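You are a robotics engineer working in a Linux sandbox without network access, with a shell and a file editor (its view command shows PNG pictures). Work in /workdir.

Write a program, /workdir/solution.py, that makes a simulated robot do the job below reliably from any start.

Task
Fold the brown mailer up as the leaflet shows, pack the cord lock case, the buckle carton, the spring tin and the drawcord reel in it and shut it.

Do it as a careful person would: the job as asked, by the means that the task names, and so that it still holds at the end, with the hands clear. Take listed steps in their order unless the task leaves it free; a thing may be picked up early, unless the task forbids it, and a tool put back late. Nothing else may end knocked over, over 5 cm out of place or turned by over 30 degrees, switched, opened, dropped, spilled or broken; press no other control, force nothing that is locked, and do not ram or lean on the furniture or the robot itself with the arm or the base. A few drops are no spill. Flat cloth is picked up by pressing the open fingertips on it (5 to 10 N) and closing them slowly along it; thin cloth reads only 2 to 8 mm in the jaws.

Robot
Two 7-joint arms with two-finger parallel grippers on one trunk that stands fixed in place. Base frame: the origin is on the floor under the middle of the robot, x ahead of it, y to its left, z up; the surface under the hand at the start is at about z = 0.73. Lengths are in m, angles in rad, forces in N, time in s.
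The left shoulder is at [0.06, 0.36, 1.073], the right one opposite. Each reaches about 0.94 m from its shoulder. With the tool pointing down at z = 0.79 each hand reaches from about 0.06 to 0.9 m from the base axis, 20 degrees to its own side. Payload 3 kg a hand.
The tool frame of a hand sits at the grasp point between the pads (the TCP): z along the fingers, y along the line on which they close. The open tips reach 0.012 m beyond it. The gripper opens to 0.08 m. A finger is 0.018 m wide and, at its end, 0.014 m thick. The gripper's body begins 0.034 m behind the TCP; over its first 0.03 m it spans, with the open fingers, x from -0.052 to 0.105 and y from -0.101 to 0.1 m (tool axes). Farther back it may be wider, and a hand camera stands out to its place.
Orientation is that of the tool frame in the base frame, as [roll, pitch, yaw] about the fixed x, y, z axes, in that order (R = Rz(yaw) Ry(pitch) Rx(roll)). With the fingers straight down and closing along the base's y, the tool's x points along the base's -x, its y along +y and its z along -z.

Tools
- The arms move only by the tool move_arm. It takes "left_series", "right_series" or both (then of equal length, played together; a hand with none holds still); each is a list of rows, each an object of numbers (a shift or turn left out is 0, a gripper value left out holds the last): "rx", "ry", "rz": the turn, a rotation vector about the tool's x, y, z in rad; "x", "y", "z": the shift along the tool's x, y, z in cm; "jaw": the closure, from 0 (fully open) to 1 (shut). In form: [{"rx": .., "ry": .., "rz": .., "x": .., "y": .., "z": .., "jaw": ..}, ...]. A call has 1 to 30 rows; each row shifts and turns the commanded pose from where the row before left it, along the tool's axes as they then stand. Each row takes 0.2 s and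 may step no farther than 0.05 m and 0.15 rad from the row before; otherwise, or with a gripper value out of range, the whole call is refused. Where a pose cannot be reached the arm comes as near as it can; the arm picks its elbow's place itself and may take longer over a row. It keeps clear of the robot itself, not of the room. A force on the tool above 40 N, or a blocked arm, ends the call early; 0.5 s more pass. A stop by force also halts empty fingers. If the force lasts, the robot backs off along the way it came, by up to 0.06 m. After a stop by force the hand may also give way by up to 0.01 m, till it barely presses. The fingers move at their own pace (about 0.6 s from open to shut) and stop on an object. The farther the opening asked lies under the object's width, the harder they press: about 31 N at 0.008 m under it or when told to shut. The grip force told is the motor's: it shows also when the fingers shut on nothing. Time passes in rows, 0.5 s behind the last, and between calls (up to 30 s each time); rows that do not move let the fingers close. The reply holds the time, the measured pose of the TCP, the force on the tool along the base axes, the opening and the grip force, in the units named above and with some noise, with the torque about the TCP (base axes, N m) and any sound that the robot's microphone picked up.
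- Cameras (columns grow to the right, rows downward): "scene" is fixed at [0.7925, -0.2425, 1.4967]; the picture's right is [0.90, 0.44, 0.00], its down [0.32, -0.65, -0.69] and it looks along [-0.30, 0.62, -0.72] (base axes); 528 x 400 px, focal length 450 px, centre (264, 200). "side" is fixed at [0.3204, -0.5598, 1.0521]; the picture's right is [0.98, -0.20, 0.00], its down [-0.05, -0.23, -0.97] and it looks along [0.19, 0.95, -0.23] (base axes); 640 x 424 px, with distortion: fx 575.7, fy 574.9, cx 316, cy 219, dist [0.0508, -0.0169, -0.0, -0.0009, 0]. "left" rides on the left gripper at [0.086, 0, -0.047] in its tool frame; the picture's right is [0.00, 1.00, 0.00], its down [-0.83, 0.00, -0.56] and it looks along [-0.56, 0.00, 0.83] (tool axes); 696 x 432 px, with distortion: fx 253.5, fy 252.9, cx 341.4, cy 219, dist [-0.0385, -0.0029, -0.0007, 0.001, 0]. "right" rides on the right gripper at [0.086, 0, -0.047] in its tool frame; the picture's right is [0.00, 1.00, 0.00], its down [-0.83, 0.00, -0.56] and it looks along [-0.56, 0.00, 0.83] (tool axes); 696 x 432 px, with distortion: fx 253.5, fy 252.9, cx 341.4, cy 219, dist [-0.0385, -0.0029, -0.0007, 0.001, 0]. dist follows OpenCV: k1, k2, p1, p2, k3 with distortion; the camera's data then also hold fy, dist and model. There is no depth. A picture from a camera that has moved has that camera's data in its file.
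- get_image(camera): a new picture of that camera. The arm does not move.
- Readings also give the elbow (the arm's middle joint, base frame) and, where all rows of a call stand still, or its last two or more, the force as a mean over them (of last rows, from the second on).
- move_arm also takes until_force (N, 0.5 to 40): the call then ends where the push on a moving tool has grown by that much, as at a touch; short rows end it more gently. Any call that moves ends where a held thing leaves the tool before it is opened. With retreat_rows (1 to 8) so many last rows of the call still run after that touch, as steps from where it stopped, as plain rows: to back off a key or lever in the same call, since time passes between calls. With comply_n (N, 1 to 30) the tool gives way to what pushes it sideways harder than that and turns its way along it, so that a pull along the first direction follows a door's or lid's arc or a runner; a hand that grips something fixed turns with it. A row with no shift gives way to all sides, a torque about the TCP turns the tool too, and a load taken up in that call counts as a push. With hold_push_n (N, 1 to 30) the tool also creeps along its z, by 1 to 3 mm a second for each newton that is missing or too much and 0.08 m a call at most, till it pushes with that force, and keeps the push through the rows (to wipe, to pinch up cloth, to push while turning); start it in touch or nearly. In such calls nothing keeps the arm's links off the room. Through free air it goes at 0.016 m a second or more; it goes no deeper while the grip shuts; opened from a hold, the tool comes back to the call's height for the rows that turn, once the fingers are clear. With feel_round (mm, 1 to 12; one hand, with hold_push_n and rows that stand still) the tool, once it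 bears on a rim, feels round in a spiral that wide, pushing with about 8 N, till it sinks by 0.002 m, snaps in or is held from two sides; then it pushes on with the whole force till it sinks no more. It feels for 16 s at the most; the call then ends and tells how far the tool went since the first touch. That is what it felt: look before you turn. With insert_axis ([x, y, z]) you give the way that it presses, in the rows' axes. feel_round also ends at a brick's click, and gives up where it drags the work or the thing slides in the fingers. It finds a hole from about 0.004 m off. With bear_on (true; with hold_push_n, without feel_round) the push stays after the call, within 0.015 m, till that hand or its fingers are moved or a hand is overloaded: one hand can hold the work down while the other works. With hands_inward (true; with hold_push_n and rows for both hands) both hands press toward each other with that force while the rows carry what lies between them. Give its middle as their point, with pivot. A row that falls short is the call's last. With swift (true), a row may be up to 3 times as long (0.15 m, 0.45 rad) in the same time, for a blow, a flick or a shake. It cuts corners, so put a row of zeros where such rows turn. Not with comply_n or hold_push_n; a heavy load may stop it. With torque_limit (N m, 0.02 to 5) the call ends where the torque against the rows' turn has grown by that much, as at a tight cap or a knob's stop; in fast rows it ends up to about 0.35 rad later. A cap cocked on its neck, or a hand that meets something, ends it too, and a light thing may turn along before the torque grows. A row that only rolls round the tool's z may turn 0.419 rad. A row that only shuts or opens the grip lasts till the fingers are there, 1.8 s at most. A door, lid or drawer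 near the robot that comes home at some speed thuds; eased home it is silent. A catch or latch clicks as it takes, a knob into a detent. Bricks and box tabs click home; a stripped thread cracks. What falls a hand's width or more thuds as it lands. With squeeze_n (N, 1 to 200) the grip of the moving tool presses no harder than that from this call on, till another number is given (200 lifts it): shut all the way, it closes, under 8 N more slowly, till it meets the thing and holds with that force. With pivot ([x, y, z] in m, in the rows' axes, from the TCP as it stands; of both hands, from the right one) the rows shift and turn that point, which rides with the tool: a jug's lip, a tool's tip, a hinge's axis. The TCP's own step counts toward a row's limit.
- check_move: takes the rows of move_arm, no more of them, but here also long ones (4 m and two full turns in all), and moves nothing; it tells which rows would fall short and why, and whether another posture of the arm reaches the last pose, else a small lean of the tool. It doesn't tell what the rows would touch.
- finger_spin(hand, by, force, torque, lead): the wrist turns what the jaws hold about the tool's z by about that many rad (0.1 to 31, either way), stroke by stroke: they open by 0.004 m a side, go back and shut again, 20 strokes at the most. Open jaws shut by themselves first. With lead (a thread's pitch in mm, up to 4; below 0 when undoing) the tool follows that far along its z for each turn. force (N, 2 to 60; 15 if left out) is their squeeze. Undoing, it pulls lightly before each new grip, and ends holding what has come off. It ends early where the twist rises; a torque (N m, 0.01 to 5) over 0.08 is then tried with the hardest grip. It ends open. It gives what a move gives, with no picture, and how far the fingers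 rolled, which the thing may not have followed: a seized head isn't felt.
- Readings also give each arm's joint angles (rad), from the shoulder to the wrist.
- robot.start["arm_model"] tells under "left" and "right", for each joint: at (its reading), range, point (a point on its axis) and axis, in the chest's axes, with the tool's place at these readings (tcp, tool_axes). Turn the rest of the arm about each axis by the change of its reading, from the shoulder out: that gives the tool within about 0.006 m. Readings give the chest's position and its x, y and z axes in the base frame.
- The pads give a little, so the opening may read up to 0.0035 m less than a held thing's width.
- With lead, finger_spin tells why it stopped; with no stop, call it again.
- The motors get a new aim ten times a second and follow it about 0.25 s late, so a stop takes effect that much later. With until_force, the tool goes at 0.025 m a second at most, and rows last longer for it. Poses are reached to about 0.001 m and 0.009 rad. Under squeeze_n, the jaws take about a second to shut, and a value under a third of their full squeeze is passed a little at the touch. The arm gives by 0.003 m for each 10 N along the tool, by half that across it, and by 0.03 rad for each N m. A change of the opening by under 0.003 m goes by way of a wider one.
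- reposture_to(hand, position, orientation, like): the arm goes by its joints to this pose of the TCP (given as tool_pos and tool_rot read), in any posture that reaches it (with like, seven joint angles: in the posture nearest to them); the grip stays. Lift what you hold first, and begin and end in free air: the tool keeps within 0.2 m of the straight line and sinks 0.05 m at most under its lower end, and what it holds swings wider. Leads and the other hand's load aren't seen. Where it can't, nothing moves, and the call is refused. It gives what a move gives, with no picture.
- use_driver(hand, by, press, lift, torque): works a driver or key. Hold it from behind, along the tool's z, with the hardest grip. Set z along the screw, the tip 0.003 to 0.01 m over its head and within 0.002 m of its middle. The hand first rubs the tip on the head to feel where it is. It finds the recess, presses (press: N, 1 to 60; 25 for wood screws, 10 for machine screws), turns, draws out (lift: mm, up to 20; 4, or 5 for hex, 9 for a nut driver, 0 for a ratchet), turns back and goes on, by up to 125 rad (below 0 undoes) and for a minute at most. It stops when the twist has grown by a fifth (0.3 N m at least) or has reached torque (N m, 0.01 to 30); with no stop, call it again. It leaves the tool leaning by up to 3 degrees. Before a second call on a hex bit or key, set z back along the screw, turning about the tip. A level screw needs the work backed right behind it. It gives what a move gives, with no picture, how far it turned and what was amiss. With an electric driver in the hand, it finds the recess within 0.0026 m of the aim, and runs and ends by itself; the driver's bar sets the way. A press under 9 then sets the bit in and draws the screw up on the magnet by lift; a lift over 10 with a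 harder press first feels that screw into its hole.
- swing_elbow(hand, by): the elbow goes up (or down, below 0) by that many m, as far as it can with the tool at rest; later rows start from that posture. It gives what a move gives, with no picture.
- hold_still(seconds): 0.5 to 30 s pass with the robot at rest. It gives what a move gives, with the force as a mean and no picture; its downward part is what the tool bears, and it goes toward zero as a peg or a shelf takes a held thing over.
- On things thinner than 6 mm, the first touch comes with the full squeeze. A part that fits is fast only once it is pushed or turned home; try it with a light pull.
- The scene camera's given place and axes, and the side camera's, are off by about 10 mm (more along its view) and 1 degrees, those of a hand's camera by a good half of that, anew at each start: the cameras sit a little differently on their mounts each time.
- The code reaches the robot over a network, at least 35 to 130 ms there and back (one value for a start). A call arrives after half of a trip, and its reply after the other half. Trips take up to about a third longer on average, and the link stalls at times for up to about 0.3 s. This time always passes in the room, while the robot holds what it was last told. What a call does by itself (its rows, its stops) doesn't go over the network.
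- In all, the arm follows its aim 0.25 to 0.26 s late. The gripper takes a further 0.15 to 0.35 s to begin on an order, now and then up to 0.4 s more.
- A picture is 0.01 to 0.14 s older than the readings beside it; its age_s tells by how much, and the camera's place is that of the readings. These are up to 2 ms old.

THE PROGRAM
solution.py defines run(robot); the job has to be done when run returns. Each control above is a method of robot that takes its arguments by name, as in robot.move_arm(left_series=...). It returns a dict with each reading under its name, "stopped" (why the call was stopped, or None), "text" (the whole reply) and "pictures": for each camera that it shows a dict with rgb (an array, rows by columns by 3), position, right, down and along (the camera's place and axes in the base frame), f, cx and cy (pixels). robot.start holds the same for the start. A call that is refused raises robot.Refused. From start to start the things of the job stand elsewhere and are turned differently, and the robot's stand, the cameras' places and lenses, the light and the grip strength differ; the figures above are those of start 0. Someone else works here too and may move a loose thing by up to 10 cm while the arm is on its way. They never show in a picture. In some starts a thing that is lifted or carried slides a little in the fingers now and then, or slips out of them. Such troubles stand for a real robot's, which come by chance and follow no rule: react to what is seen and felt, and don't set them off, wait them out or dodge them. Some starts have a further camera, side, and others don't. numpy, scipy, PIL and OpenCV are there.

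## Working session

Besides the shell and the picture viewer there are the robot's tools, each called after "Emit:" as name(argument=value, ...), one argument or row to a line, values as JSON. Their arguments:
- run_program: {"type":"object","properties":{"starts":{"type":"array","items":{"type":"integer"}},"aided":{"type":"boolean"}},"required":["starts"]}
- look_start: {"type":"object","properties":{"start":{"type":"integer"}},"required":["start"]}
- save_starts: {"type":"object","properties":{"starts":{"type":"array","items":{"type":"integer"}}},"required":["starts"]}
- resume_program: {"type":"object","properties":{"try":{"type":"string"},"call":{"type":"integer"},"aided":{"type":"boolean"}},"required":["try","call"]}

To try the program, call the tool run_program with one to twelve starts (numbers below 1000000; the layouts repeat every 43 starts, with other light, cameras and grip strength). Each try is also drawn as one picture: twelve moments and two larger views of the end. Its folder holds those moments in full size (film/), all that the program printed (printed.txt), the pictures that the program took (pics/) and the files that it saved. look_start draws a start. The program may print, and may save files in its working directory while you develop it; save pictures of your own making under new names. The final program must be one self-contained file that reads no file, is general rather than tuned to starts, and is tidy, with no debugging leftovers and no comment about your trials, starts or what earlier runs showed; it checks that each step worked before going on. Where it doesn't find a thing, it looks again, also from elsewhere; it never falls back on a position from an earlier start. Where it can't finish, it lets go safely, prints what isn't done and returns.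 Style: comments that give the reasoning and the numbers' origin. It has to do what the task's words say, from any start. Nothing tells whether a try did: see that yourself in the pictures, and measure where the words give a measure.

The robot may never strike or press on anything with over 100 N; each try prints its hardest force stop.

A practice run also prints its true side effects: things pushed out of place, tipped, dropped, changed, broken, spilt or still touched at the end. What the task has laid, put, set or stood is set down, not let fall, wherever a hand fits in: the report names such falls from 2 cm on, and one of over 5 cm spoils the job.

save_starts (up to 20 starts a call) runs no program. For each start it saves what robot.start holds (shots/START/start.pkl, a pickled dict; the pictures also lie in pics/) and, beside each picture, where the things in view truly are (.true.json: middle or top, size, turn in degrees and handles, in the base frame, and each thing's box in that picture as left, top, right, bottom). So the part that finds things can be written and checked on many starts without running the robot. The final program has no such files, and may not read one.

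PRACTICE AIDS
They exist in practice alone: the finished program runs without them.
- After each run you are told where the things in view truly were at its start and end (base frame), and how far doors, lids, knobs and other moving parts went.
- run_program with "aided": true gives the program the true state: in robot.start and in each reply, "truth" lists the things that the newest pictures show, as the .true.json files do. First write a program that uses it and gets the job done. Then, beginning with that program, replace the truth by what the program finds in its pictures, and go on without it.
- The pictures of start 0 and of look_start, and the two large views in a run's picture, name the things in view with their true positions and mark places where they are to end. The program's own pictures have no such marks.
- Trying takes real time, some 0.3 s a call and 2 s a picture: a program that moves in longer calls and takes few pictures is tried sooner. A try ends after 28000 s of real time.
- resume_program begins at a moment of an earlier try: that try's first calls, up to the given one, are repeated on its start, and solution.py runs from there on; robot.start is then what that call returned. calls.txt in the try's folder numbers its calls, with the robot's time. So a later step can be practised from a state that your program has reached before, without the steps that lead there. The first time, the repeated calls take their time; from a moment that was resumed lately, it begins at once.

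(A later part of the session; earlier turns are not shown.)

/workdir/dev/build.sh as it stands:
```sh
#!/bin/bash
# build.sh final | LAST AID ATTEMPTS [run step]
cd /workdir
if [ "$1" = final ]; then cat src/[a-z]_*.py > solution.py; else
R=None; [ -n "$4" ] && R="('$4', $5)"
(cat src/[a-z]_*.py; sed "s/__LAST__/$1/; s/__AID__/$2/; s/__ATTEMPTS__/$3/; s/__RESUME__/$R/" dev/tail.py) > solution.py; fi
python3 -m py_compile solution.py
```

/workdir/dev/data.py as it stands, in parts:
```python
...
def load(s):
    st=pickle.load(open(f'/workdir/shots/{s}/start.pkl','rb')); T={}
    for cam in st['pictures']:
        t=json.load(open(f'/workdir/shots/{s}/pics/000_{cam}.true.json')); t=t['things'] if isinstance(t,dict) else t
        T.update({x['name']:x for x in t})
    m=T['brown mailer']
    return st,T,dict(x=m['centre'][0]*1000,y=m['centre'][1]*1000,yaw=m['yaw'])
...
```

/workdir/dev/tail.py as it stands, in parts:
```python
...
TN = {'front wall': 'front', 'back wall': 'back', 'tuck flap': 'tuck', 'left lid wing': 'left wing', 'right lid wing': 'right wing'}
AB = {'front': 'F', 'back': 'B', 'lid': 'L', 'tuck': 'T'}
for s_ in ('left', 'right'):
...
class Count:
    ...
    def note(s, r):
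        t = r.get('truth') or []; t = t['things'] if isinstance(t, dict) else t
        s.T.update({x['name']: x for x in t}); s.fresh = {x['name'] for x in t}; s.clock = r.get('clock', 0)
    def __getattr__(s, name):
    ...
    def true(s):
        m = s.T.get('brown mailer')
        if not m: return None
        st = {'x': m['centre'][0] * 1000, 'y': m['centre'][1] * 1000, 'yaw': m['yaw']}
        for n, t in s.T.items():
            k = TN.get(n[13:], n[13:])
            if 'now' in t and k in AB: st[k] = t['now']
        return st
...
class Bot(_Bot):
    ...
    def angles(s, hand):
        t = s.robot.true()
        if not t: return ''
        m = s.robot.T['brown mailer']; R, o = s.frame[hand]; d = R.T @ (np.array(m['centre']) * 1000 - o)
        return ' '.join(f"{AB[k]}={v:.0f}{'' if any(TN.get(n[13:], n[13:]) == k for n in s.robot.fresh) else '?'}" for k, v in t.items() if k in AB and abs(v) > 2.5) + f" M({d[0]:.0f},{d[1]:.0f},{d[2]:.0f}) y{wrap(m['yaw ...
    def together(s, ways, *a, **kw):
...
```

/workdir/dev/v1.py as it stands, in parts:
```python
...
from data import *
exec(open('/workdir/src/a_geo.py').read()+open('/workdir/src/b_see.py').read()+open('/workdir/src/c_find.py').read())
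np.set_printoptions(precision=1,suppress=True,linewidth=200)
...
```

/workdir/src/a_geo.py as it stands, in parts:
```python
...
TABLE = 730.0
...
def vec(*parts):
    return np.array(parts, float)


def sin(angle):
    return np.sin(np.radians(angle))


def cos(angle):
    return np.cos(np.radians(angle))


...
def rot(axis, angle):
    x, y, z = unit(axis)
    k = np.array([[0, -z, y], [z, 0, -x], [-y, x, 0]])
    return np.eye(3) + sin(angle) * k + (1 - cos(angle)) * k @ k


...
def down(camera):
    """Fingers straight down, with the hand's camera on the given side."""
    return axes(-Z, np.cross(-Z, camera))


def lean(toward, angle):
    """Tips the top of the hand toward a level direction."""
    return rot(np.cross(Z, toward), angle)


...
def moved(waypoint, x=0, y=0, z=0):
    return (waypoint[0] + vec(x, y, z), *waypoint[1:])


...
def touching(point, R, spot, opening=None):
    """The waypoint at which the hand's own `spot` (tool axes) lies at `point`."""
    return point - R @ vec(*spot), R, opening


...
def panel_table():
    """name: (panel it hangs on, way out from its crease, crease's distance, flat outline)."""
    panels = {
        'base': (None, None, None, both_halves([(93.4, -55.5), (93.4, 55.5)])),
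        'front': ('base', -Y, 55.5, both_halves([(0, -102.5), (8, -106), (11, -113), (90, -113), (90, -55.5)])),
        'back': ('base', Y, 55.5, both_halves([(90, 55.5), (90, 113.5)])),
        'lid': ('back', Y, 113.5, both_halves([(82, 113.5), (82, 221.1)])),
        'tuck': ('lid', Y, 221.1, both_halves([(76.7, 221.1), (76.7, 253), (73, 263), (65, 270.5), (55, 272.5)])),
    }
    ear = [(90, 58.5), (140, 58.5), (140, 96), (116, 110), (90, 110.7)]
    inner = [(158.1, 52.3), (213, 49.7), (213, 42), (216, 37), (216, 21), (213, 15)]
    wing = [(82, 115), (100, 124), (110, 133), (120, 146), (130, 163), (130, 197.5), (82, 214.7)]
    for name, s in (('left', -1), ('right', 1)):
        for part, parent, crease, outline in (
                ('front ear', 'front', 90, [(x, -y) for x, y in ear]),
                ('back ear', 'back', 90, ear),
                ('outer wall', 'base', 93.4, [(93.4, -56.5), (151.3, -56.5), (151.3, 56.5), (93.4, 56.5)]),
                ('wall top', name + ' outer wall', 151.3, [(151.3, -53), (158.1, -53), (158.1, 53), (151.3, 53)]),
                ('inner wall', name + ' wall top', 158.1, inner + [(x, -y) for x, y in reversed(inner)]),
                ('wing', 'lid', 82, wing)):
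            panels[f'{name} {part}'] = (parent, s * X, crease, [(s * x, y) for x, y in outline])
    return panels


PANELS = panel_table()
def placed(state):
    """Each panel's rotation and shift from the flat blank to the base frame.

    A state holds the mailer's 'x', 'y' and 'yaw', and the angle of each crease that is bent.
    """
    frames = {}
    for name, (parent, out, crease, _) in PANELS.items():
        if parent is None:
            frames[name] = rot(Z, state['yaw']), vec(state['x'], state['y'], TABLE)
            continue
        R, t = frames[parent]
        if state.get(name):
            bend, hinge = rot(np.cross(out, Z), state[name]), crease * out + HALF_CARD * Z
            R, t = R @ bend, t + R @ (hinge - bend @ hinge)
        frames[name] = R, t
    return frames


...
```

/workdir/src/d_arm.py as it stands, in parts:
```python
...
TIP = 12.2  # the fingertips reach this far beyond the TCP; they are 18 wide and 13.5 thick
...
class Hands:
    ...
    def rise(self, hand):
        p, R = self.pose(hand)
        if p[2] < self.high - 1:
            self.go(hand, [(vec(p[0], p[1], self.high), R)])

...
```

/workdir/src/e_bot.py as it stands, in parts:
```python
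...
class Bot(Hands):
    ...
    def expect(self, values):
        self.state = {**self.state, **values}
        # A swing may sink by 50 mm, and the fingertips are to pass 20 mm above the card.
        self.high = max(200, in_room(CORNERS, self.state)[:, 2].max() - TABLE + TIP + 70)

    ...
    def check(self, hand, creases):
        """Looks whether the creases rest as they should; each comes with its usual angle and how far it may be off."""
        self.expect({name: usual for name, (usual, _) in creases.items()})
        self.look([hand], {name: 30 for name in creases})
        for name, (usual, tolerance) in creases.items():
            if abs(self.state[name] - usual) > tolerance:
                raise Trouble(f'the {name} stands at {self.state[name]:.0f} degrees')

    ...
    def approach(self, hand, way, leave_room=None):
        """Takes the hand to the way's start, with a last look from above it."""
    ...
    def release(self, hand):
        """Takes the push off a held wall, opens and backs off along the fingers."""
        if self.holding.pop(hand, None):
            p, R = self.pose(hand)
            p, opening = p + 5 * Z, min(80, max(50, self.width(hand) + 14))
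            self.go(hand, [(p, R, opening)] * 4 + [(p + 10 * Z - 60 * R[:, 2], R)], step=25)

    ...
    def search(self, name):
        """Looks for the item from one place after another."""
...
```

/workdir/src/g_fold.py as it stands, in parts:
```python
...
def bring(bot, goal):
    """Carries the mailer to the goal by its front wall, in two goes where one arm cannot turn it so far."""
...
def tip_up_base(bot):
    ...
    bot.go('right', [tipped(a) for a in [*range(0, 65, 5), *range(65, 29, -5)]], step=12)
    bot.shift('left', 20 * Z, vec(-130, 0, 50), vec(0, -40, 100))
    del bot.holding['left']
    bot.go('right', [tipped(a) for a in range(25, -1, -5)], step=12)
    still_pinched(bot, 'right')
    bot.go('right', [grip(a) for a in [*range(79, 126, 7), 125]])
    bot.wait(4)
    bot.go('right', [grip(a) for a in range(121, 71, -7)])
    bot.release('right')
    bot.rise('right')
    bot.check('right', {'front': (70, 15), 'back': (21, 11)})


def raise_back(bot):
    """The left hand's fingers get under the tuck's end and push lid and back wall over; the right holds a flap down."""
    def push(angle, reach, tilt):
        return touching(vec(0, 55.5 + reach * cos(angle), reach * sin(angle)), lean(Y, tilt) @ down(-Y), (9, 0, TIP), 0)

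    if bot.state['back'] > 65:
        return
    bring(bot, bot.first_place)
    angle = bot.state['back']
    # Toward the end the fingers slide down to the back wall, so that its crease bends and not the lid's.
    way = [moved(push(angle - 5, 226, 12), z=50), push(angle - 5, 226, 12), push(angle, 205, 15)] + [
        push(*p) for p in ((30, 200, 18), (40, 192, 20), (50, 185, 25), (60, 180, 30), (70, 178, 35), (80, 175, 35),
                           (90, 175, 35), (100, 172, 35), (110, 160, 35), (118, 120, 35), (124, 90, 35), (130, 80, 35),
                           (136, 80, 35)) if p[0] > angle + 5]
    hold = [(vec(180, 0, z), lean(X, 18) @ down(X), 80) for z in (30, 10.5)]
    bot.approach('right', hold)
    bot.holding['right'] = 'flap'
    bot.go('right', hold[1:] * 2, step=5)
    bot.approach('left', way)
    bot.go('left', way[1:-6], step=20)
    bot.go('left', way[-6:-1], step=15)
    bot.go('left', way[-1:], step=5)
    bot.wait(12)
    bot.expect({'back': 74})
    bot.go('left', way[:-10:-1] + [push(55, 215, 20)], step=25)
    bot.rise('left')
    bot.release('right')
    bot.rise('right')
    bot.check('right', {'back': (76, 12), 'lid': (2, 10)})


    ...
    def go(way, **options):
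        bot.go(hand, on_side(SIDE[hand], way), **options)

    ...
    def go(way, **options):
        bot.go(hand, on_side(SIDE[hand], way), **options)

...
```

Emit:
run_program(
  starts=[0],
  aided=true,
)

```text
start 0: the program ran to its end; ended at 183 s after 80 calls; force stops 0; side effects: sample box left inner is still touched; picture: runs/043_start0/film.png
truly, at the start (base frame, m): brown mailer middle [0.448, 0.131, 0.731], turned -64.0 degrees; cord lock case middle [0.448, 0.426, 0.741], turned 75.0 degrees; brown mailer inside top [0.451, 0.133, 0.733], turned -64.0 degrees; buckle carton middle [0.6, 0.409, 0.74], turned -19.0 degrees; spring tin middle [0.742, 0.546, 0.74], turned 11.0 degrees; drawcord reel middle [0.36, 0.527, 0.74], turned 147.0 degrees; brown mailer right outer wall middle [0.501, 0.021, 0.731], turned to -0.0 degrees (shut 90.0, open 0.0); brown mailer right wall top middle [0.515, -0.008, 0.731], turned to 0.0 degrees (shut 90.0, open 0.0); brown mailer right front ear middle [0.422, -0.008, 0.731], turned to -0.0 degrees (shut 90.0, open 0.0); brown mailer right back ear middle [0.572, 0.065, 0.731], turned to 0.0 degrees (shut 90.0, open 0.0); brown mailer right inner wall middle [0.529, -0.037, 0.731], turned to 0.0 degrees (shut 90.0, open 0.0); brown mailer front wall middle [0.372, 0.095, 0.731], turned to 0.0 degrees (shut 90.0, open 0.0); brown mailer back wall middle [0.524, 0.168, 0.731], turned to -0.0 degrees (shut 90.0, open 0.0); brown mailer right lid wing middle [0.644, 0.112, 0.731], turned to 0.0 degrees (shut 90.0, open 0.0); brown mailer lid middle [0.598, 0.204, 0.731], turned to -0.0 degrees (shut 90.0, open 0.0); liner ring middle [0.475, -0.165, 0.75], turned -90.0 degrees
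truly, at the end (base frame, m): brown mailer middle [0.289, 0.101, 0.737], turned -58.0 degrees; cord lock case middle [0.448, 0.426, 0.741], turned 75.0 degrees; brown mailer inside top [0.292, 0.104, 0.738], turned -58.0 degrees; buckle carton middle [0.6, 0.409, 0.74], turned -19.0 degrees; spring tin middle [0.742, 0.546, 0.74], turned 11.0 degrees; drawcord reel middle [0.36, 0.527, 0.74], turned 147.0 degrees; brown mailer tuck flap middle [0.449, 0.202, 0.849], turned to 0.0 degrees (shut 90.0, open 0.0); brown mailer right lid wing middle [0.466, 0.091, 0.785], turned to 0.8 degrees (shut 90.0, open 0.0); brown mailer right front ear middle [0.297, -0.029, 0.769], turned to 0.2 degrees (shut 90.0, open 0.0); brown mailer right inner wall middle [0.388, -0.057, 0.738], turned to 0.3 degrees (shut 90.0, open 0.0); brown mailer right wall top middle [0.371, -0.03, 0.737], turned to 0.4 degrees (shut 90.0, open 0.0); liner ring middle [0.475, -0.165, 0.75], turned -90.0 degrees; brown mailer right outer wall middle [0.354, -0.002, 0.737], turned to -0.0 degrees (shut 90.0, open 0.0); brown mailer right back ear middle [0.42, 0.049, 0.736], turned to 1.4 degrees (shut 90.0, open 0.0); brown mailer lid middle [0.411, 0.178, 0.784], turned to 46.8 degrees (shut 90.0, open 0.0); brown mailer front wall middle [0.235, 0.068, 0.77], turned to 68.0 degrees (shut 90.0, open 0.0)
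truly, parts that move: brown mailer right outer wall turns from 90 (shut) to 0 (open) degrees: -0 at the start, -0 to 2.3 on the way, -0 at the end; brown mailer right wall top turns from 90 (shut) to 0 (open) degrees: 0 at the start, -0.4 to 0.6 on the way, 0.4 at the end; brown mailer right front ear turns from 90 (shut) to 0 (open) degrees: -0 at the start, -0 to 0.3 on the way, 0.2 at the end; brown mailer right back ear turns from 90 (shut) to 0 (open) degrees: 0 at the start, 0 to 1.5 on the way, 1.4 at the end; brown mailer right inner wall turns from 90 (shut) to 0 (open) degrees: 0 at the start, -0.3 to 0.4 on the way, 0.3 at the end; brown mailer front wall turns from 90 (shut) to 0 (open) degrees: 0 at the start, 0 to 123.9 on the way, 68 at the end; brown mailer back wall turns from 90 (shut) to 0 (open) degrees: -0 at the start, -0.1 to 24.1 on the way, 13.8 at the end; brown mailer right lid wing turns from 90 (shut) to 0 (open) degrees: 0 at the start, 0 to 0.8 on the way, 0.8 at the end
_base:1346 r [ 55 -89 200] e [-0.   1.5 -0.1] F [-0.5  1.1  0.1] w 49.8 | F=68 B=17? L=5? M(-1,-1,19) y-1 t18 q [-0.1  0.2  1.1  2.4 -0.8  0.6  0.1]
[63] LOOK r 0.59 err(1.0,1.5) 1.3 F70(+2) B21(+4)
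[63] !!! AIDED the mailer does not look as it should
[63] === 4 raising the back wall t=0 real 191
[64]    swing r cost 0.7 [ 0.7  0.   0.   2.5 -0.   0.7 -0.8] DIFFERS [ 0.5  0.   0.2  2.5  0.   0.7 -0.8]
[65] LOOK r 0.68 err(-0.5,-2.4) 0.2 F80(+11) B0(-17)
[66]     approach:856 r [180   0  30] e [-3.2  2.7 -0.5] F [ 0.  -0.3  0.5] w 79.8 | F=68 B=17 L=5? M(1,0,4) y1 t3 q [ 0.2  0.5  0.5  2.5  0.5 -0.  -1.5]
[67]     raise_back:1367 r [180   0  10] e [0.  2.6 7.1] F [ 0.  -1.3 14.6] w 80.1 | F=68 B=17? L=5? M(1,0,2) y1 t0 q [ 0.3  0.6  0.5  2.5  0.5 -0.  -1.4]
[68]     swing:752 l [-195  125  200] e [-0.1 -0.5  0.8] F [-0.6 -0.  -0.2] w 70.0 | F=68 B=17 L=5? M(1,0,2) y1 t0 q [-1.   0.1  1.   2.4  0.5  0.7 -2. ]
[69]    swing l cost 0.6 [ 0.5  0.6 -0.2  1.6  0.1  1.   0.3] 
[70] LOOK l 1.00 err(-0.0,1.4) -0.4 F80(+11)
[71]     approach:856 l [  0 288 109] e [ 0.9 -0.2  0.8] F [-0.7 -0.7 -0.2] w 0.0 | F=68? B=17? M(0,-1,2) y0 t0 q [ 0.4  0.8 -0.1  1.4  0.2  1.1  0.2]
[72]     raise_back:1369 l [  0  70 180] e [-0.3 -0.   0.6] F [-1.7  2.7  1.3] w 0.0 | F=68? B=17? L=12 M(9,-84,7) y19 t3 q [ 0.4  0.4 -0.   2.   0.2  1.4  0.3]
[73]     raise_back:1370 l [ 0 18 66] e [-0.8  1.7  1.9] F [-3.3  5.1  5.7] w 0.0 | F=68? B=5 L=75 M(28,-131,4) y32 t2 q [ 0.5  0.5 -0.   2.2  0.3  1.1  0.2]
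[74]     raise_back:1371 l [ 0 12 60] e [0.7 4.4 3.2] F [-0.3  7.8  7.1] w 0.0 | F=68? L=83 T=-7 M(28,-131,4) y32 t2 q [ 0.5  0.5 -0.   2.2  0.3  1.1  0.2]
[76]     raise_back:1374 l [  0 191 185] e [-0.4 -0.5  0.2] F [-0.5 -1.1 -1.1] w 0.0 | F=68 B=14 L=85? M(28,-131,5) y32 t2 q [ 0.4  0.5 -0.1  1.7  0.2  1.3  0.3]
[77]     raise_back:1375 l [  0 191 293] e [-2.9  1.8 -0. ] F [-0.1 -0.7  0.1] w 0.0 | F=68 B=14 L=47 M(28,-131,5) y32 t2 q [ 0.4  0.4 -0.1  1.6  0.2  1.5  0.3]
[78]     release:869 r [199   0  83] e [ 1.   1.  -0.3] F [0.8 0.1 0.2] w 79.8 | F=68 B=14 L=47 M(30,-129,7) y33 t6 q [ 0.   0.3  0.7  2.6  0.5  0.1 -1.4]
[79]     raise_back:1377 r [199   0 293] e [ 2.5  0.4 -0.6] F [-0.   0.7 -0.4] w 79.8 | F=68 B=14? L=47 M(30,-129,7) y33 t6 q [-0.1 -0.4  0.7  2.5  0.7  0.8 -1.4]
[80] LOOK r 0.87 err(-0.4,0.8) 0.2 F74(+6) B7(-7) L48(+1)
raising the back wall: the back stands at 7 degrees
Not done: raising the back wall
[80] === end t=0 real 265 F=68 B=14? L=47 M(29,-131,7) y32 t6
```

```bash
cd /workdir; cut -c1-230 runs/043_start0/printed.txt | head -90
```

```text
[0] === 0 finding the things t=0 real 0
[3]    swing r cost 3.9 [ 0.2  0.8  1.   1.4 -0.7  1.3 -3.5] 
[5]    swing r cost 0.7 [ 0.7  0.3  0.1  2.  -0.   0.8 -0.8] 
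[7]    swing r cost 0.3 [ 0.5 -0.3 -0.1  2.4 -0.   1.  -1.1] 
[9]    swing l cost 0.3 [ 0.3 -0.1  0.1  2.5  0.   0.7 -1.3] 
[11]    swing l cost 3.0 [-0.7 -0.3  1.2  2.3  0.4  1.   1.8] 
[13]    swing l cost 0.4 [-0.2 -0.4 -0.   2.6 -0.   1.  -0.2] 
[14] SPOT spring tin (743,546) err(0.6,-0.1) 0 score 0.87
[14] SPOT cord lock case (448,426) err(0.3,0.3) -0 score 0.71
[14] SPOT buckle carton (599,409) err(-1.3,-0.1) -0 score 0.28
[14] SPOT drawcord reel (360,528) err(0.0,1.0) 0 score 0.81
[14] room 204.0 650.0 768.0 {'x': 420, 'y': 130.0, 'yaw': -90} {'x': 490, 'y': 130.0, 'yaw': -90} {'left': array([ 6.1,  1.6,  0. , -0.8, -0.1,  0.3]), 'right': array([-0.3, -5.9,  8.9,  0. ,  0.1,  0.4])}
[14] LOOK  0.00 err(-0.0,0.1) -0.0 
[14] === 1 making room t=0 real 39
[14] === 2 raising the front wall t=0 real 39
[15]    swing l cost 0.5 [ 0.6  0.1 -0.1  2.4  0.   0.7 -2.2] 
[16] LOOK l 0.92 err(-0.3,-0.9) 0.0 
[17]     approach:856 l [35 35 50] e [ 0.1 -0.9 -1.7] F [-0.4 -0.5 -0.4] w 58.2 |  M(0,1,1) y-0 t0 q [ 0.4  0.5  0.1  2.2  0.4  0.8 -2.6]
[18]     raise_front:1218 l [35 35 23] e [ 0.3  0.3 -0.1] F [-0.2  0.3 -0.3] w 58.2 |  M(0,1,1) y-0 t0 q [ 0.4  0.6  0.1  2.1  0.4  0.8 -2.6]
[19]     raise_front:1220 l [35 35 11] e [0.4 0.1 6.4] F [-6.  -3.7 17.4] w 57.5 |  M(0,1,1) y-0 t0 q [ 0.4  0.6  0.1  2.1  0.5  0.7 -2.6]
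[20]    swing r cost 1.2 [ 1.1  0.  -0.1  2.4  0.   0.7  0.6] DIFFERS [0.9 0.  0.  2.4 0.  0.7 0.6]
[21] LOOK r 1.00 err(0.0,0.9) -0.1 
[22]     approach:856 r [  35 -135   33] e [-2.8 -1.9 -0.4] F [ 0.6 -0.4  1.1] w 0.0 |  M(-0,-1,1) y0 t0 q [ 0.9  0.5  0.   2.4 -0.1  0.2  0.7]
[23]     raise_front:1222 r [  35 -132   17] e [-0.9 -0.9 -0.2] F [ 0.1 -0.3  0.6] w 0.0 |  M(-0,-1,1) y0 t0 q [ 0.9  0.5  0.   2.4 -0.1  0.2  0.7]
[24]     raise_front:1223 r [  35 -121   13] e [ 0.4 -2.3  0. ] F [ 0.6 -7.   2.6] w 0.0 |  M(0,0,1) y0 t0 q [ 0.9  0.5  0.   2.4 -0.1  0.2  0.7]
[26]     raise_front:1232 r [  35 -115   18] e [ 1.  -4.4 -2.4] F [  0.7 -12.2  -1. ] w 0.0 | F=10 M(1,4,2) y0 t0 q [ 1.4  0.7 -0.4  2.5  0.2 -0.3  0.4]
[27]     raise_front:1233 r [ 35 -58  54] e [ 1.5 -1.1 -0.7] F [-1.1 -2.9  2.5] w 0.0 | F=97 M(1,5,1) y0 t0 q [ 1.4  0.6 -0.4  2.4  0.2 -0.2  0.4]
[29]     raise_front:1235 r [  35 -141   41] e [ 1.2 -0.8 -2.2] F [ 0.4 -0.3 -0.5] w 0.0 | F=54 M(1,4,1) y0 t0 q [ 1.5  0.6 -0.4  2.6  0.3 -0.3  0.5]
[30]     raise_front:1236 r [  35 -141  200] e [ 0.8 -2.4 -0.8] F [-0.4  0.2  0.4] w 0.0 | F=54 M(1,4,1) y0 t0 q [ 2.7  0.3 -1.5  2.7  0.4  0.1  0.3]
[31]     release:869 l [35 60 80] e [-1.5  0.5 -0.3] F [ 0.5  0.1 -0.2] w 71.9 | F=54 M(2,4,2) y-0 t0 q [ 0.4  0.5  0.   2.1  0.4  0.9 -2.6]
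[32]     raise_front:1238 l [ 35  60 200] e [-0.7 -0.4 -0.9] F [-0.9 -1.   0. ] w 71.9 | F=54 M(2,4,2) y-0 t0 q [ 0.3  0.2  0.   2.1  0.3  1.1 -2.5]
[33] LOOK r 0.99 err(1.2,2.0) 0.2 F55(+1)
[33] === 3 bending the back crease t=0 real 96
[34]    swing r cost 0.6 [ 0.  -1.   0.   2.8  0.   1.4  0. ] 
[35]    swing l cost 0.3 [ 0.7 -0.   0.1  2.5  0.   0.7 -3.4] 
[36] LOOK l 1.00 err(-0.2,-0.6) 0.0 
[37]     approach:856 l [ 58 -97  87] e [1.2 0.6 1. ] F [-0.1 -0.3  0.5] w 43.9 | F=54 M(0,1,2) y-0 t0 q [ 0.8  0.4  0.2  2.2 -0.7  1.  -2.7]
[38]     pinch:1252 l [ 58 -77  46] e [ 0.3  0.2 -0.3] F [-0.3 -0.8 -0.8] w 43.9 | F=54 M(0,1,2) y-0 t0 q [ 0.7  0.5  0.1  2.2 -0.7  1.  -2.7]
[39]     pinch:1253 l [ 58 -77  46] e [0.9 1.1 2. ] F [0.9 1.4 5.3] w 2.8 | F=62 M(1,3,1) y-0 t0 q [ 0.8  0.5  0.1  2.2 -0.7  1.  -2.7]
[40]     bring:1305 l [   8 -118   93] e [ 0.2 -0.3  1.2] F [ 0.4 -0.1 -0.7] w 2.8 | F=60 M(-13,-28,36) y-26 t10 q [ 0.7  0.2  0.2  2.5 -0.9  0.8 -3. ]
[41]     bring:1306 l [   8 -118   48] e [ 0.9 -0.4  2.6] F [-3.4 -0.7  7.4] w 2.8 | F=70 M(-11,-26,2) y-26 t0 q [ 0.7  0.4  0.2  2.5 -1.   0.8 -2.8]
[42]     release:869 l [  22 -146  114] e [ 0.9 -0.5  1.5] F [-0.1  0.4 -1. ] w 50.2 | F=54 M(-11,-26,2) y-26 t0 q [ 0.7  0.2  0.3  2.5 -0.8  0.9 -3. ]
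[43]     bring:1309 l [  22 -146  200] e [-0.1 -1.8  2.8] F [ 0.1 -0.4  0.5] w 50.2 | F=54 M(-11,-26,2) y-26 t0 q [ 0.7 -0.   0.3  2.5 -0.6  1.  -3.2]
[44] LOOK l 0.97 err(-1.0,1.3) 0.5 F51(-3)
[45]    swing l cost 1.5 [-0.1  0.2  0.4  2.2 -0.1  0.7 -1.2] 
[46] LOOK l 0.90 err(0.8,0.3) 0.3 
[47]     approach:856 l [-64 165  40] e [-1.2  0.5  0. ] F [ 0.4 -0.  -0.5] w 69.6 | F=54? M(-1,-0,2) y-0 t0 q [-0.4  0.7  0.6  2.2  0.1  0.3 -1.6]
[48]     tip_up_base:1334 l [-64 165  22] e [-0.7  0.9  0. ] F [0.4 0.6 0.4] w 69.6 | F=54? M(-1,-0,2) y-0 t0 q [-0.4  0.7  0.6  2.2  0.1  0.3 -1.6]
[49]     tip_up_base:1335 l [-64 165  12] e [-0.5  0.3  5.7] F [-1.3 -1.7 13.4] w 69.5 | F=54? M(-1,-0,2) y-0 t0 q [-0.4  0.8  0.6  2.2  0.1  0.3 -1.6]
[50]    swing r cost 2.1 [-0.3  0.5  1.4  2.3 -0.7  0.8 -0.1] 
[51] LOOK r 0.99 err(1.0,0.4) 0.3 
[52]     approach:856 r [ 55 -97  87] e [ 1.2  2.7 -1.5] F [-0.5 -0.1  0.1] w 44.1 | F=54 M(-1,-0,2) y-0 t0 q [ 0.2  0.5  0.8  2.3 -1.5  0.7  0.7]
[53]     pinch:1252 r [ 55 -77  45] e [ 0.6  0.6 -0.7] F [-0.8  0.9  0.5] w 44.1 | F=54 M(-1,-0,2) y-0 t0 q [ 0.3  0.6  0.7  2.3 -1.6  0.7  0.7]
[54]     pinch:1253 r [ 55 -77  45] e [ 0.8  0.3 -1.2] F [ 0.2 -0.9 -0.1] w 2.6 | F=63 M(-1,-0,2) y-0 t1 q [ 0.3  0.6  0.7  2.3 -1.6  0.7  0.7]
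[55]     tip_up_base:1337 r [ 55 -51 104] e [-0.3 -0.1  0.4] F [-0.5  2.3 -1.6] w 2.6 | F=48 B=24 L=5 M(-2,9,33) y-0 t29 q [ 0.1  0.6  0.9  2.3 -1.1  0.6  0.2]
[56]     tip_up_base:1338 l [-194  125  182] e [-1.5 -1.5  0.9] F [-1.5  0.3 -0.4] w 70.0 | F=50 B=24 L=5? M(-2,9,33) y-0 t28 q [-1.   0.2  1.   2.4  0.5  0.7 -2. ]
[57]     tip_up_base:1340 r [ 55 -70  47] e [ 0.9  0.1 -0.3] F [-0.  -0.6  0.6] w 2.6 | F=71 B=19 L=5? M(-1,-0,3) y-0 t1 q [ 0.2  0.6  0.7  2.3 -1.4  0.6  0.5]
[58]     tip_up_base:1342 r [ 55 -28  41] e [0.6 0.3 0.8] F [1.1 0.6 0.9] w 2.6 | F=123 B=19 L=5? M(-1,2,3) y-0 t1 q [-0.1  1.1  1.   1.8 -0.5  1.1 -0.5]
[60]     tip_up_base:1344 r [ 55 -70  47] e [ 0.5  0.7 -0.5] F [ 0.7 -0.   0.4] w 2.6 | F=72 B=17 L=5? M(-0,-0,2) y-0 t0 q [ 0.3  0.6  0.7  2.3 -1.4  0.6  0.5]
[61]     release:869 r [ 55 -89 119] e [ 0.2 -1.  -0.9] F [-0.4 -0.1  0. ] w 49.8 | F=68 B=17? L=5? M(-1,-1,19) y-1 t18 q [ 0.2  0.4  0.8  2.4 -1.1  0.6  0.4]
[62]     tip_up_base:1346 r [ 55 -89 200] e [-0.   1.5 -0.1] F [-0.5  1.1  0.1] w 49.8 | F=68 B=17? L=5? M(-1,-1,19) y-1 t18 q [-0.1  0.2  1.1  2.4 -0.8  0.6  0.1]
[63] LOOK r 0.59 err(1.0,1.5) 1.3 F70(+2) B21(+4)
[63] !!! AIDED the mailer does not look as it should
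[63] === 4 raising the back wall t=0 real 191
[64]    swing r cost 0.7 [ 0.7  0.   0.   2.5 -0.   0.7 -0.8] DIFFERS [ 0.5  0.   0.2  2.5  0.   0.7 -0.8]
[65] LOOK r 0.68 err(-0.5,-2.4) 0.2 F80(+11) B0(-17)
[66]     approach:856 r [180   0  30] e [-3.2  2.7 -0.5] F [ 0.  -0.3  0.5] w 79.8 | F=68 B=17 L=5? M(1,0,4) y1 t3 q [ 0.2  0.5  0.5  2.5  0.5 -0.  -1.5]
[67]     raise_back:1367 r [180   0  10] e [0.  2.6 7.1] F [ 0.  -1.3 14.6] w 80.1 | F=68 B=17? L=5? M(1,0,2) y1 t0 q [ 0.3  0.6  0.5  2.5  0.5 -0.  -1.4]
[68]     swing:752 l [-195  125  200] e [-0.1 -0.5  0.8] F [-0.6 -0.  -0.2] w 70.0 | F=68 B=17 L=5? M(1,0,2) y1 t0 q [-1.   0.1  1.   2.4  0.5  0.7 -2. ]
[69]    swing l cost 0.6 [ 0.5  0.6 -0.2  1.6  0.1  1.   0.3] 
[70] LOOK l 1.00 err(-0.0,1.4) -0.4 F80(+11)
[71]     approach:856 l [  0 288 109] e [ 0.9 -0.2  0.8] F [-0.7 -0.7 -0.2] w 0.0 | F=68? B=17? M(0,-1,2) y0 t0 q [ 0.4  0.8 -0.1  1.4  0.2  1.1  0.2]
[72]     raise_back:1369 l [  0  70 180] e [-0.3 -0.   0.6] F [-1.7  2.7  1.3] w 0.0 | F=68? B=17? L=12 M(9,-84,7) y19 t3 q [ 0.4  0.4 -0.   2.   0.2  1.4  0.3]
[73]     raise_back:1370 l [ 0 18 66] e [-0.8  1.7  1.9] F [-3.3  5.1  5.7] w 0.0 | F=68? B=5 L=75 M(28,-131,4) y32 t2 q [ 0.5  0.5 -0.   2.2  0.3  1.1  0.2]
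[74]     raise_back:1371 l [ 0 12 60] e [0.7 4.4 3.2] F [-0.3  7.8  7.1] w 0.0 | F=68? L=83 T=-7 M(28,-131,4) y32 t2 q [ 0.5  0.5 -0.   2.2  0.3  1.1  0.2]
[76]     raise_back:1374 l [  0 191 185] e [-0.4 -0.5  0.2] F [-0.5 -1.1 -1.1] w 0.0 | F=68 B=14 L=85? M(28,-131,5) y32 t2 q [ 0.4  0.5 -0.1  1.7  0.2  1.3  0.3]
[77]     raise_back:1375 l [  0 191 293] e [-2.9  1.8 -0. ] F [-0.1 -0.7  0.1] w 0.0 | F=68 B=14 L=47 M(28,-131,5) y32 t2 q [ 0.4  0.4 -0.1  1.6  0.2  1.5  0.3]
[78]     release:869 r [199   0  83] e [ 1.   1.  -0.3] F [0.8 0.1 0.2] w 79.8 | F=68 B=14 L=47 M(30,-129,7) y33 t6 q [ 0.   0.3  0.7  2.6  0.5  0.1 -1.4]
[79]     raise_back:1377 r [199   0 293] e [ 2.5  0.4 -0.6] F [-0.   0.7 -0.4] w 79.8 | F=68 B=14? L=47 M(30,-129,7) y33 t6 q [-0.1 -0.4  0.7  2.5  0.7  0.8 -1.4]
[80] LOOK r 0.87 err(-0.4,0.8) 0.2 F74(+6) B7(-7) L48(+1)
raising the back wall: the back stands at 7 degrees
Not done: raising the back wall
[80] === end t=0 real 265 F=68 B=14? L=47 M(29,-131,7) y32 t6
```

View /workdir/runs/043_start0/film.png

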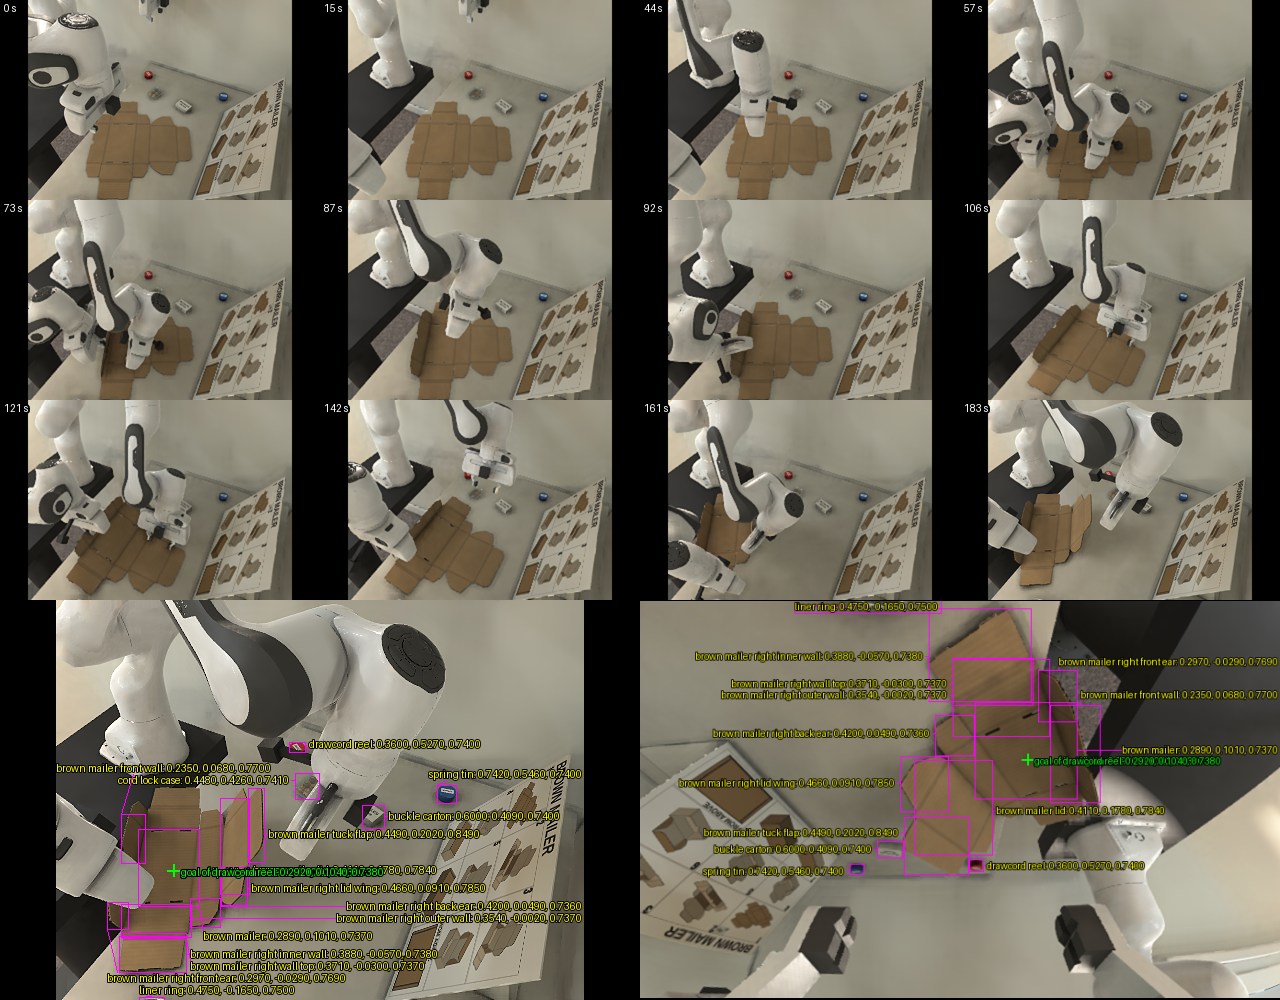

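```bash
cd /workdir; grep -n "def " dev/p1.py dev/paths.py | head -60; grep -n -A32 "def back" dev/p1.py | head -90; grep -n -A16 "def back_push\|def back_path\|def lid_push" dev/paths.py | head -60
```

```text
dev/p1.py:3:def front(b):
dev/p1.py:6:    def wr(psi,rho,lam,e,z0):
dev/p1.py:11:    def tip(t,r=48): return wr(0,0,25,-55.5-r*cos(t)-1.5*sin(t),r*sin(t)-7.6)
dev/p1.py:30:def pin(t,r=48,x=55):
dev/p1.py:32:def raised(w,dz): return (w[0]+dz*Z,*w[1:])
dev/p1.py:33:def up(a):
dev/p1.py:38:def carry(b):
dev/p1.py:51:def tilt(b):
dev/p1.py:66:def back(b):
dev/p1.py:68:    def push(t,d,lam):
dev/paths.py:1:def mirror(s,w):
dev/paths.py:4:def at_tip(point,R,local,w=None):
dev/paths.py:7:def lean(toward,deg): return rot(np.cross(Z,toward),deg)
dev/paths.py:8:def holder(t=90,lift=0,w=None,r=50,x=-63):
dev/paths.py:11:def back_ear1(e):
dev/paths.py:16:def back_ear2(e,r=38):
dev/paths.py:22:def front_ear(e,y0=-55.5,r=36):
dev/paths.py:28:def flap_ramp(a,h,lam,y=-28):
dev/paths.py:32:def flap_peg(x,z,lam,yaw,y,w=0):
dev/paths.py:37:def roll_pose(pad,z,w,y=-12):
dev/paths.py:40:def lid_grip(t,out=0,dz=0,dy=0,w=None,L=0):
dev/paths.py:44:def straddle(phi,lam,mu):
dev/paths.py:46:def inner_at(x,y,z,w,phi,lam=0,mu=0): return at_tip(V(x,y,z),straddle(phi,lam,mu),(0,w/2,12.2),w)
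dev/paths.py:47:def outer_at(x,y,z,w,phi,lam=0,mu=0): return at_tip(V(x,y,z),straddle(phi,lam,mu),(0,-w/2,12.2),w)
66:def back(b):
67-    b.trueframe(); RH=lean(X,18)@down(X); b.high=260
68-    def push(t,d,lam):
69-        return at_tip(V(np.interp(t,[50,110],[50,0]),55.5+d*cos(t),d*sin(t)),lean(Y,lam)@down(-Y),(9,0,12.2),0)
70-    b.rise('left')
71-    b.approach('right',[(V(180,0,30),RH),(V(180,0,8),RH)],80)
72-    way=[push(*a) for a in((18,225,20),(22,205,20),(30,200,20),(40,192,20),(50,185,25),(60,180,30),(70,178,35),(80,175,35),(90,175,35),(100,172,35),(110,160,35),(118,120,35),(124,90,35),(130,80,35))]
73-    b.approach('left',[raised(way[0],60)]+way,0)
74-    b.go('right',[(V(180,0,10.5),RH)]*2,step=5,tag='hold')
75-    b.go('left',way[:9],step=20,tag='90')
76-    b.go('left',way[9:],step=15,tag='130')
77-    b.go('left',[push(t,80,35) for t in (133,136)],step=6,tag='136')
78-    b.pic('side')
79-    b.wait(12)
80-    b.go('left',way[:5:-1],step=25,tag='free')
81-    b.high=300
82-    b.shift('left',V(0,40,30)); b.park('left'); b.rise('right')
83-    b.pic('side')
```

```bash
cd /workdir; python3 - <<'E'
import re
def sub(f,a,b,c=1):
    s=open(f).read(); assert s.count(a)>=1,(f,a); open(f,'w').write(s.replace(a,b) if c==0 else s.replace(a,b,c))
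sub('src/a_geo.py',"""    A state holds the mailer's 'x', 'y' and 'yaw', and the angle of each crease that is bent.
    \"\"\"
    frames = {}
    for name, (parent, out, crease, _) in PANELS.items():
        if parent is None:
            frames[name] = rot(Z, state['yaw']), vec(state['x'], state['y'], TABLE)
            continue
        R, t = frames[parent]
""","""    A state holds the mailer's 'x', 'y' and 'yaw', and the angle of each crease that is bent.
    The base's own angle is how far the lid's weight has rocked it back, about the back crease.
    \"\"\"
    frames = {None: (rot(Z, state['yaw']), vec(state['x'], state['y'], TABLE))}
    for name, (parent, out, crease, _) in PANELS.items():
        R, t = frames[parent]
""")
sub('src/a_geo.py',"""        frames[name] = R, t
    return frames""","""        frames[name] = R, t
    del frames[None]
    return frames""")
sub('src/a_geo.py',"'base': (None, None, None,","'base': (None, -Y, -55.5,")
sub('src/g_fold.py',"bot.check('right', {'front': (70, 15), 'back': (21, 11)})","bot.check('right', {'front': (70, 15), 'back': (19, 9), 'base': (15, 20)})")
s=open('src/g_fold.py').read()
a=s.index('def raise_back'); b=s.index("    bot.go('left', way[-6:-1], step=15)")
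s=s[:a]+'''def raise_back(bot):
    """The left hand's fingers get under the tuck's end and push lid and back wall over; the right holds a flap down."""
    def push(angle, reach, tilt, up=0):
        """The fingers' side, `up` mm from their end, at this reach from the back crease."""
        point = vec(np.interp(angle, [70, 110], [40, 0]), 55.5 + reach * cos(angle), reach * sin(angle))
        return touching(point, lean(Y, tilt) @ down(-Y), (9, 0, TIP - up), 0)

    def under_tuck(angle):
        # The tuck's end (217 mm out) is let slide down the fingers: friction then helps to lift it and cannot jam it.
        return push(angle, 217, np.interp(angle, [20, 60], [15, 33]), np.interp(angle - rest, [0, 8, 40], [30, 22, 15]))

    if bot.state['back'] > 65:
        return
    bring(bot, bot.first_place)
    # 12 mm below the touch, the holding fingers press with about 25 N.
    hold = [(vec(168, 0, z), lean(X, 18) @ down(X), 80) for z in (55, 20, 5.5)]
    bot.approach('right', hold)
    bot.holding['right'] = 'flap'
    bot.go('right', hold[1:2], step=12)
    bot.go('right', hold[2:] * 2, step=5)
    bot.expect({'base': 0})
    rest = bot.state['back'] + 0.73 * bot.state.get('lid', 0)
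    way = [moved(under_tuck(rest), y=9, z=50), moved(under_tuck(rest), y=9)] + [under_tuck(a) for a in np.arange(rest + 8, 62, 8)]
    # Toward the end the fingers slide down to the back wall, so that its crease bends and not the lid's.
    way += [push(angle, reach, 35) for angle, reach in ((70, 195), (80, 187), (90, 180), (100, 172), (110, 160), (118, 120),
                                                        (124, 90), (130, 80), (136, 80))]
    bot.approach('left', way)
    for i in range(1, len(way) - 6): bot.go('left', way[i:i + 1], step=20)
'''+s[b:]
open('src/g_fold.py','w').write(s)
sub('src/g_fold.py',"bot.check('right', {'front': (70, 15), 'back': (19, 9), 'base': (15, 20)})","bot.check('right', {'front': (70, 15), 'back': (19, 9), 'base': (15, 20)})")
sub('src/g_fold.py',"    bot.release('right')\n    bot.rise('right')\n    bot.check('right', {'front': (70, 15)","    bot.release('right')\n    bot.rise('right')\n    bot.expect({'lid': 5})\n    bot.check('right', {'front': (70, 15)")
sub('dev/tail.py',"AB = {'front'","AB = {'base': 'R', 'front'")
sub('dev/tail.py',"s.clock = r.get('clock', 0)","s.clock = float((re.search(r'clock: ([\\d.]+)', r.get('text', '')) or [0, 0])[1])")
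sub('dev/tail.py',"'yaw': m['yaw']}","'yaw': m['yaw'], 'base': m['tilt']}")
sub('dev/tail.py',"if k in AB and abs(v) > 2.5)","if k in AB and k != 'base' and abs(v) > 2.5)")
E
cat > dev/st.py <<'E'
"""st.py run step key=val... : patch the saved state of a mark"""
import sys,pickle
f=f'/workdir/runs/{sys.argv[1]}/log.pkl'; L=pickle.load(open(f,'rb')); m=L['marks'][int(sys.argv[2])]
for a in sys.argv[3:]: k,v=a.split('='); m['state'][k]=float(v)
print(m['n'],m['state']); pickle.dump(L,open(f,'wb'))
E
python3 dev/st.py 043_start0 4 base=17 lid=5 back=17; tail -5 runs/043_start0/calls.txt; ls runs/043_start0 runs/043_start0/pics; dev/build.sh 99 1 1 043_start0 4
```

```text
76 178.3 s move_arm
77 179.6 s move_arm
78 181.6 s move_arm
79 183.2 s move_arm
80 183.2 s get_image
runs/043_start0:
calls.txt
film
film.png
pics
printed.txt
solution.py

runs/043_start0/pics:
000_left.json
000_left.png
000_right.json
000_right.png
000_scene.json
000_scene.png
000_side.json
000_side.png
001_left.json
001_left.png
002_right.json
002_right.png
005_right.json
005_right.png
007_right.json
007_right.png
010_right.json
010_right.png
012_left.json
012_left.png
015_left.json
015_left.png
017_left.json
017_left.png
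020_left.json
020_left.png
026_right.json
026_right.png
042_right.json
042_right.png
046_left.json
046_left.png
056_left.json
056_left.png
058_left.json
058_left.png
064_right.json
064_right.png
079_right.json
079_right.png
082_right.json
082_right.png
088_left.json
088_left.png
100_right.json
100_right.pngTraceback (most recent call last):
  File "/workdir/dev/st.py", line 3, in <module>
    f=f'/workdir/runs/{sys.argv[1]}/log.pkl'; L=pickle.load(open(f,'rb')); m=L['marks'][int(sys.argv[2])]
                                                            ~~~~^^^^^^^^
FileNotFoundError: [Errno 2] No such file or directory: '/workdir/runs/043_start0/log.pkl'
```

Emit:
resume_program(
  try="043_start0",
  call=63,
  aided=true,
)

```text
start 0: the program crashed; ended at 135 s after 0 calls; force stops 0; side effects: none; picture: runs/044_start0/film.png
truly, at the start (base frame, m): brown mailer middle [0.448, 0.131, 0.731], turned -64.0 degrees; cord lock case middle [0.448, 0.426, 0.741], turned 75.0 degrees; brown mailer inside top [0.451, 0.133, 0.733], turned -64.0 degrees; buckle carton middle [0.6, 0.409, 0.74], turned -19.0 degrees; spring tin middle [0.742, 0.546, 0.74], turned 11.0 degrees; drawcord reel middle [0.36, 0.527, 0.74], turned 147.0 degrees; brown mailer right outer wall middle [0.501, 0.021, 0.731], turned to -0.0 degrees (shut 90.0, open 0.0); brown mailer right wall top middle [0.515, -0.008, 0.731], turned to 0.0 degrees (shut 90.0, open 0.0); brown mailer right front ear middle [0.422, -0.008, 0.731], turned to -0.0 degrees (shut 90.0, open 0.0); brown mailer right back ear middle [0.572, 0.065, 0.731], turned to 0.0 degrees (shut 90.0, open 0.0); brown mailer right inner wall middle [0.529, -0.037, 0.731], turned to 0.0 degrees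 (shut 90.0, open 0.0); brown mailer front wall middle [0.372, 0.095, 0.731], turned to 0.0 degrees (shut 90.0, open 0.0); brown mailer back wall middle [0.524, 0.168, 0.731], turned to -0.0 degrees (shut 90.0, open 0.0); brown mailer right lid wing middle [0.644, 0.112, 0.731], turned to 0.0 degrees (shut 90.0, open 0.0); brown mailer lid middle [0.598, 0.204, 0.731], turned to -0.0 degrees (shut 90.0, open 0.0); liner ring middle [0.475, -0.165, 0.75], turned -90.0 degrees
truly, at the end (base frame, m): brown mailer middle [0.422, 0.128, 0.747], turned -90.0 degrees; cord lock case middle [0.448, 0.426, 0.741], turned 75.0 degrees; brown mailer inside top [0.427, 0.128, 0.748], turned -90.0 degrees; buckle carton middle [0.6, 0.409, 0.74], turned -19.0 degrees; spring tin middle [0.742, 0.546, 0.74], turned 11.0 degrees; drawcord reel middle [0.36, 0.527, 0.74], turned 147.0 degrees; brown mailer front wall middle [0.367, 0.128, 0.791], turned to 69.5 degrees (shut 90.0, open 0.0); brown mailer right front ear middle [0.367, 0.014, 0.79], turned to 0.0 degrees (shut 90.0, open 0.0); brown mailer left back ear middle [0.504, 0.242, 0.732], turned to 0.1 degrees (shut 90.0, open 0.0); brown mailer left lid wing middle [0.589, 0.231, 0.734], turned to 0.8 degrees (shut 90.0, open 0.0); brown mailer left inner wall middle [0.423, 0.315, 0.748], turned to -0.0 degrees (shut 90.0, open 0.0); brown mailer left wall top middle [0.423, 0.283, 0.748], turned to -0.0 degrees (shut 90.0, open 0.0); brown mailer right outer wall middle [0.422, 0.006, 0.747], turned to 0.3 degrees (shut 90.0, open 0.0); brown mailer left outer wall middle [0.423, 0.251, 0.747], turned to 0.4 degrees (shut 90.0, open 0.0); brown mailer left front ear middle [0.367, 0.243, 0.79], turned to 0.0 degrees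 (shut 90.0, open 0.0); brown mailer right wall top middle [0.422, -0.027, 0.748], turned to 0.0 degrees (shut 90.0, open 0.0)
truly, parts that move: brown mailer right outer wall turns from 90 (shut) to 0 (open) degrees: -0 at the start, -0 to 0.3 on the way, 0.3 at the end; brown mailer right wall top turns from 90 (shut) to 0 (open) degrees: 0 at the start, 0 to 0 on the way, 0 at the end; brown mailer right front ear turns from 90 (shut) to 0 (open) degrees: -0 at the start, -0 to -0 on the way, 0 at the end; brown mailer right back ear turns from 90 (shut) to 0 (open) degrees: 0 at the start, 0 to 0.2 on the way, 0.2 at the end; brown mailer right inner wall turns from 90 (shut) to 0 (open) degrees: 0 at the start, 0 to 0 on the way, -0 at the end; brown mailer front wall turns from 90 (shut) to 0 (open) degrees: 0 at the start, 0 to 124 on the way, 69.5 at the end; brown mailer back wall turns from 90 (shut) to 0 (open) degrees: -0 at the start, -0.1 to 21.7 on the way, 16 at the end; brown mailer right lid wing turns from 90 (shut) to 0 (open) degrees: 0 at the start, 0 to 0.2 on the way, 0.2 at the end
Traceback (most recent call last):
  File "solution.py", line 1850, in run
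    log = pickle.load(open(f'/workdir/runs/{RESUME[0]}/log.pkl', 'rb')); first = RESUME[1]
                      ~~~~^^^^^^^^^^^^^^^^^^^^^^^^^^^^^^^^^^^^^^^^^^^^
FileNotFoundError: [Errno 2] No such file or directory: '/workdir/runs/043_start0/log.pkl'
```

```bash
cd /workdir; find / -name log.pkl 2>/dev/null | head; ls -la runs/042_start0 | head -20; grep -n "pickle\|np.save\|open(" dev/lib4.py | head; cat runs/044_start0/printed.txt | head; head -70 runs/043_start0/calls.txt | tail -12; ls runs/*/ | grep -v "calls.txt\|film\|pics\|printed\|solution\|^$\|runs/" | sort | uniq -c | head
```

```text
total 1124
drwxr-xr-x  4 agent agent    4096 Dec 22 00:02 .
drwxr-xr-x 44 agent agent    4096 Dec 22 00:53 ..
-rw-r--r--  1 agent agent    5283 Jan  1  1970 calls.txt
drwxr-xr-x  2 agent agent    4096 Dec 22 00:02 film
-rw-r--r--  1 agent agent 1082259 Jan  1  1970 film.png
drwxr-xr-x  2 agent agent    4096 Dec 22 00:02 pics
-rw-r--r--  1 agent agent    4568 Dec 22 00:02 printed.txt
-rw-r--r--  1 agent agent   31361 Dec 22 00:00 solution.py
83:            import pickle; st=pickle.load(open('/workdir/shots/0/start.pkl','rb'))
Traceback (most recent call last):
  File "solution.py", line 1850, in run
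    log = pickle.load(open(f'/workdir/runs/{RESUME[0]}/log.pkl', 'rb')); first = RESUME[1]
                      ~~~~^^^^^^^^^^^^^^^^^^^^^^^^^^^^^^^^^^^^^^^^^^^^
FileNotFoundError: [Errno 2] No such file or directory: '/workdir/runs/043_start0/log.pkl'
59 131.4 s hold_still
60 133.7 s move_arm
61 135.8 s move_arm
62 136.8 s move_arm
63 136.9 s get_image
64 142.3 s reposture_to
65 142.4 s get_image
66 144.4 s move_arm
67 146.0 s move_arm
68 146.8 s move_arm
69 150.7 s reposture_to
70 150.7 s get_image
      8 tape.pkl
```

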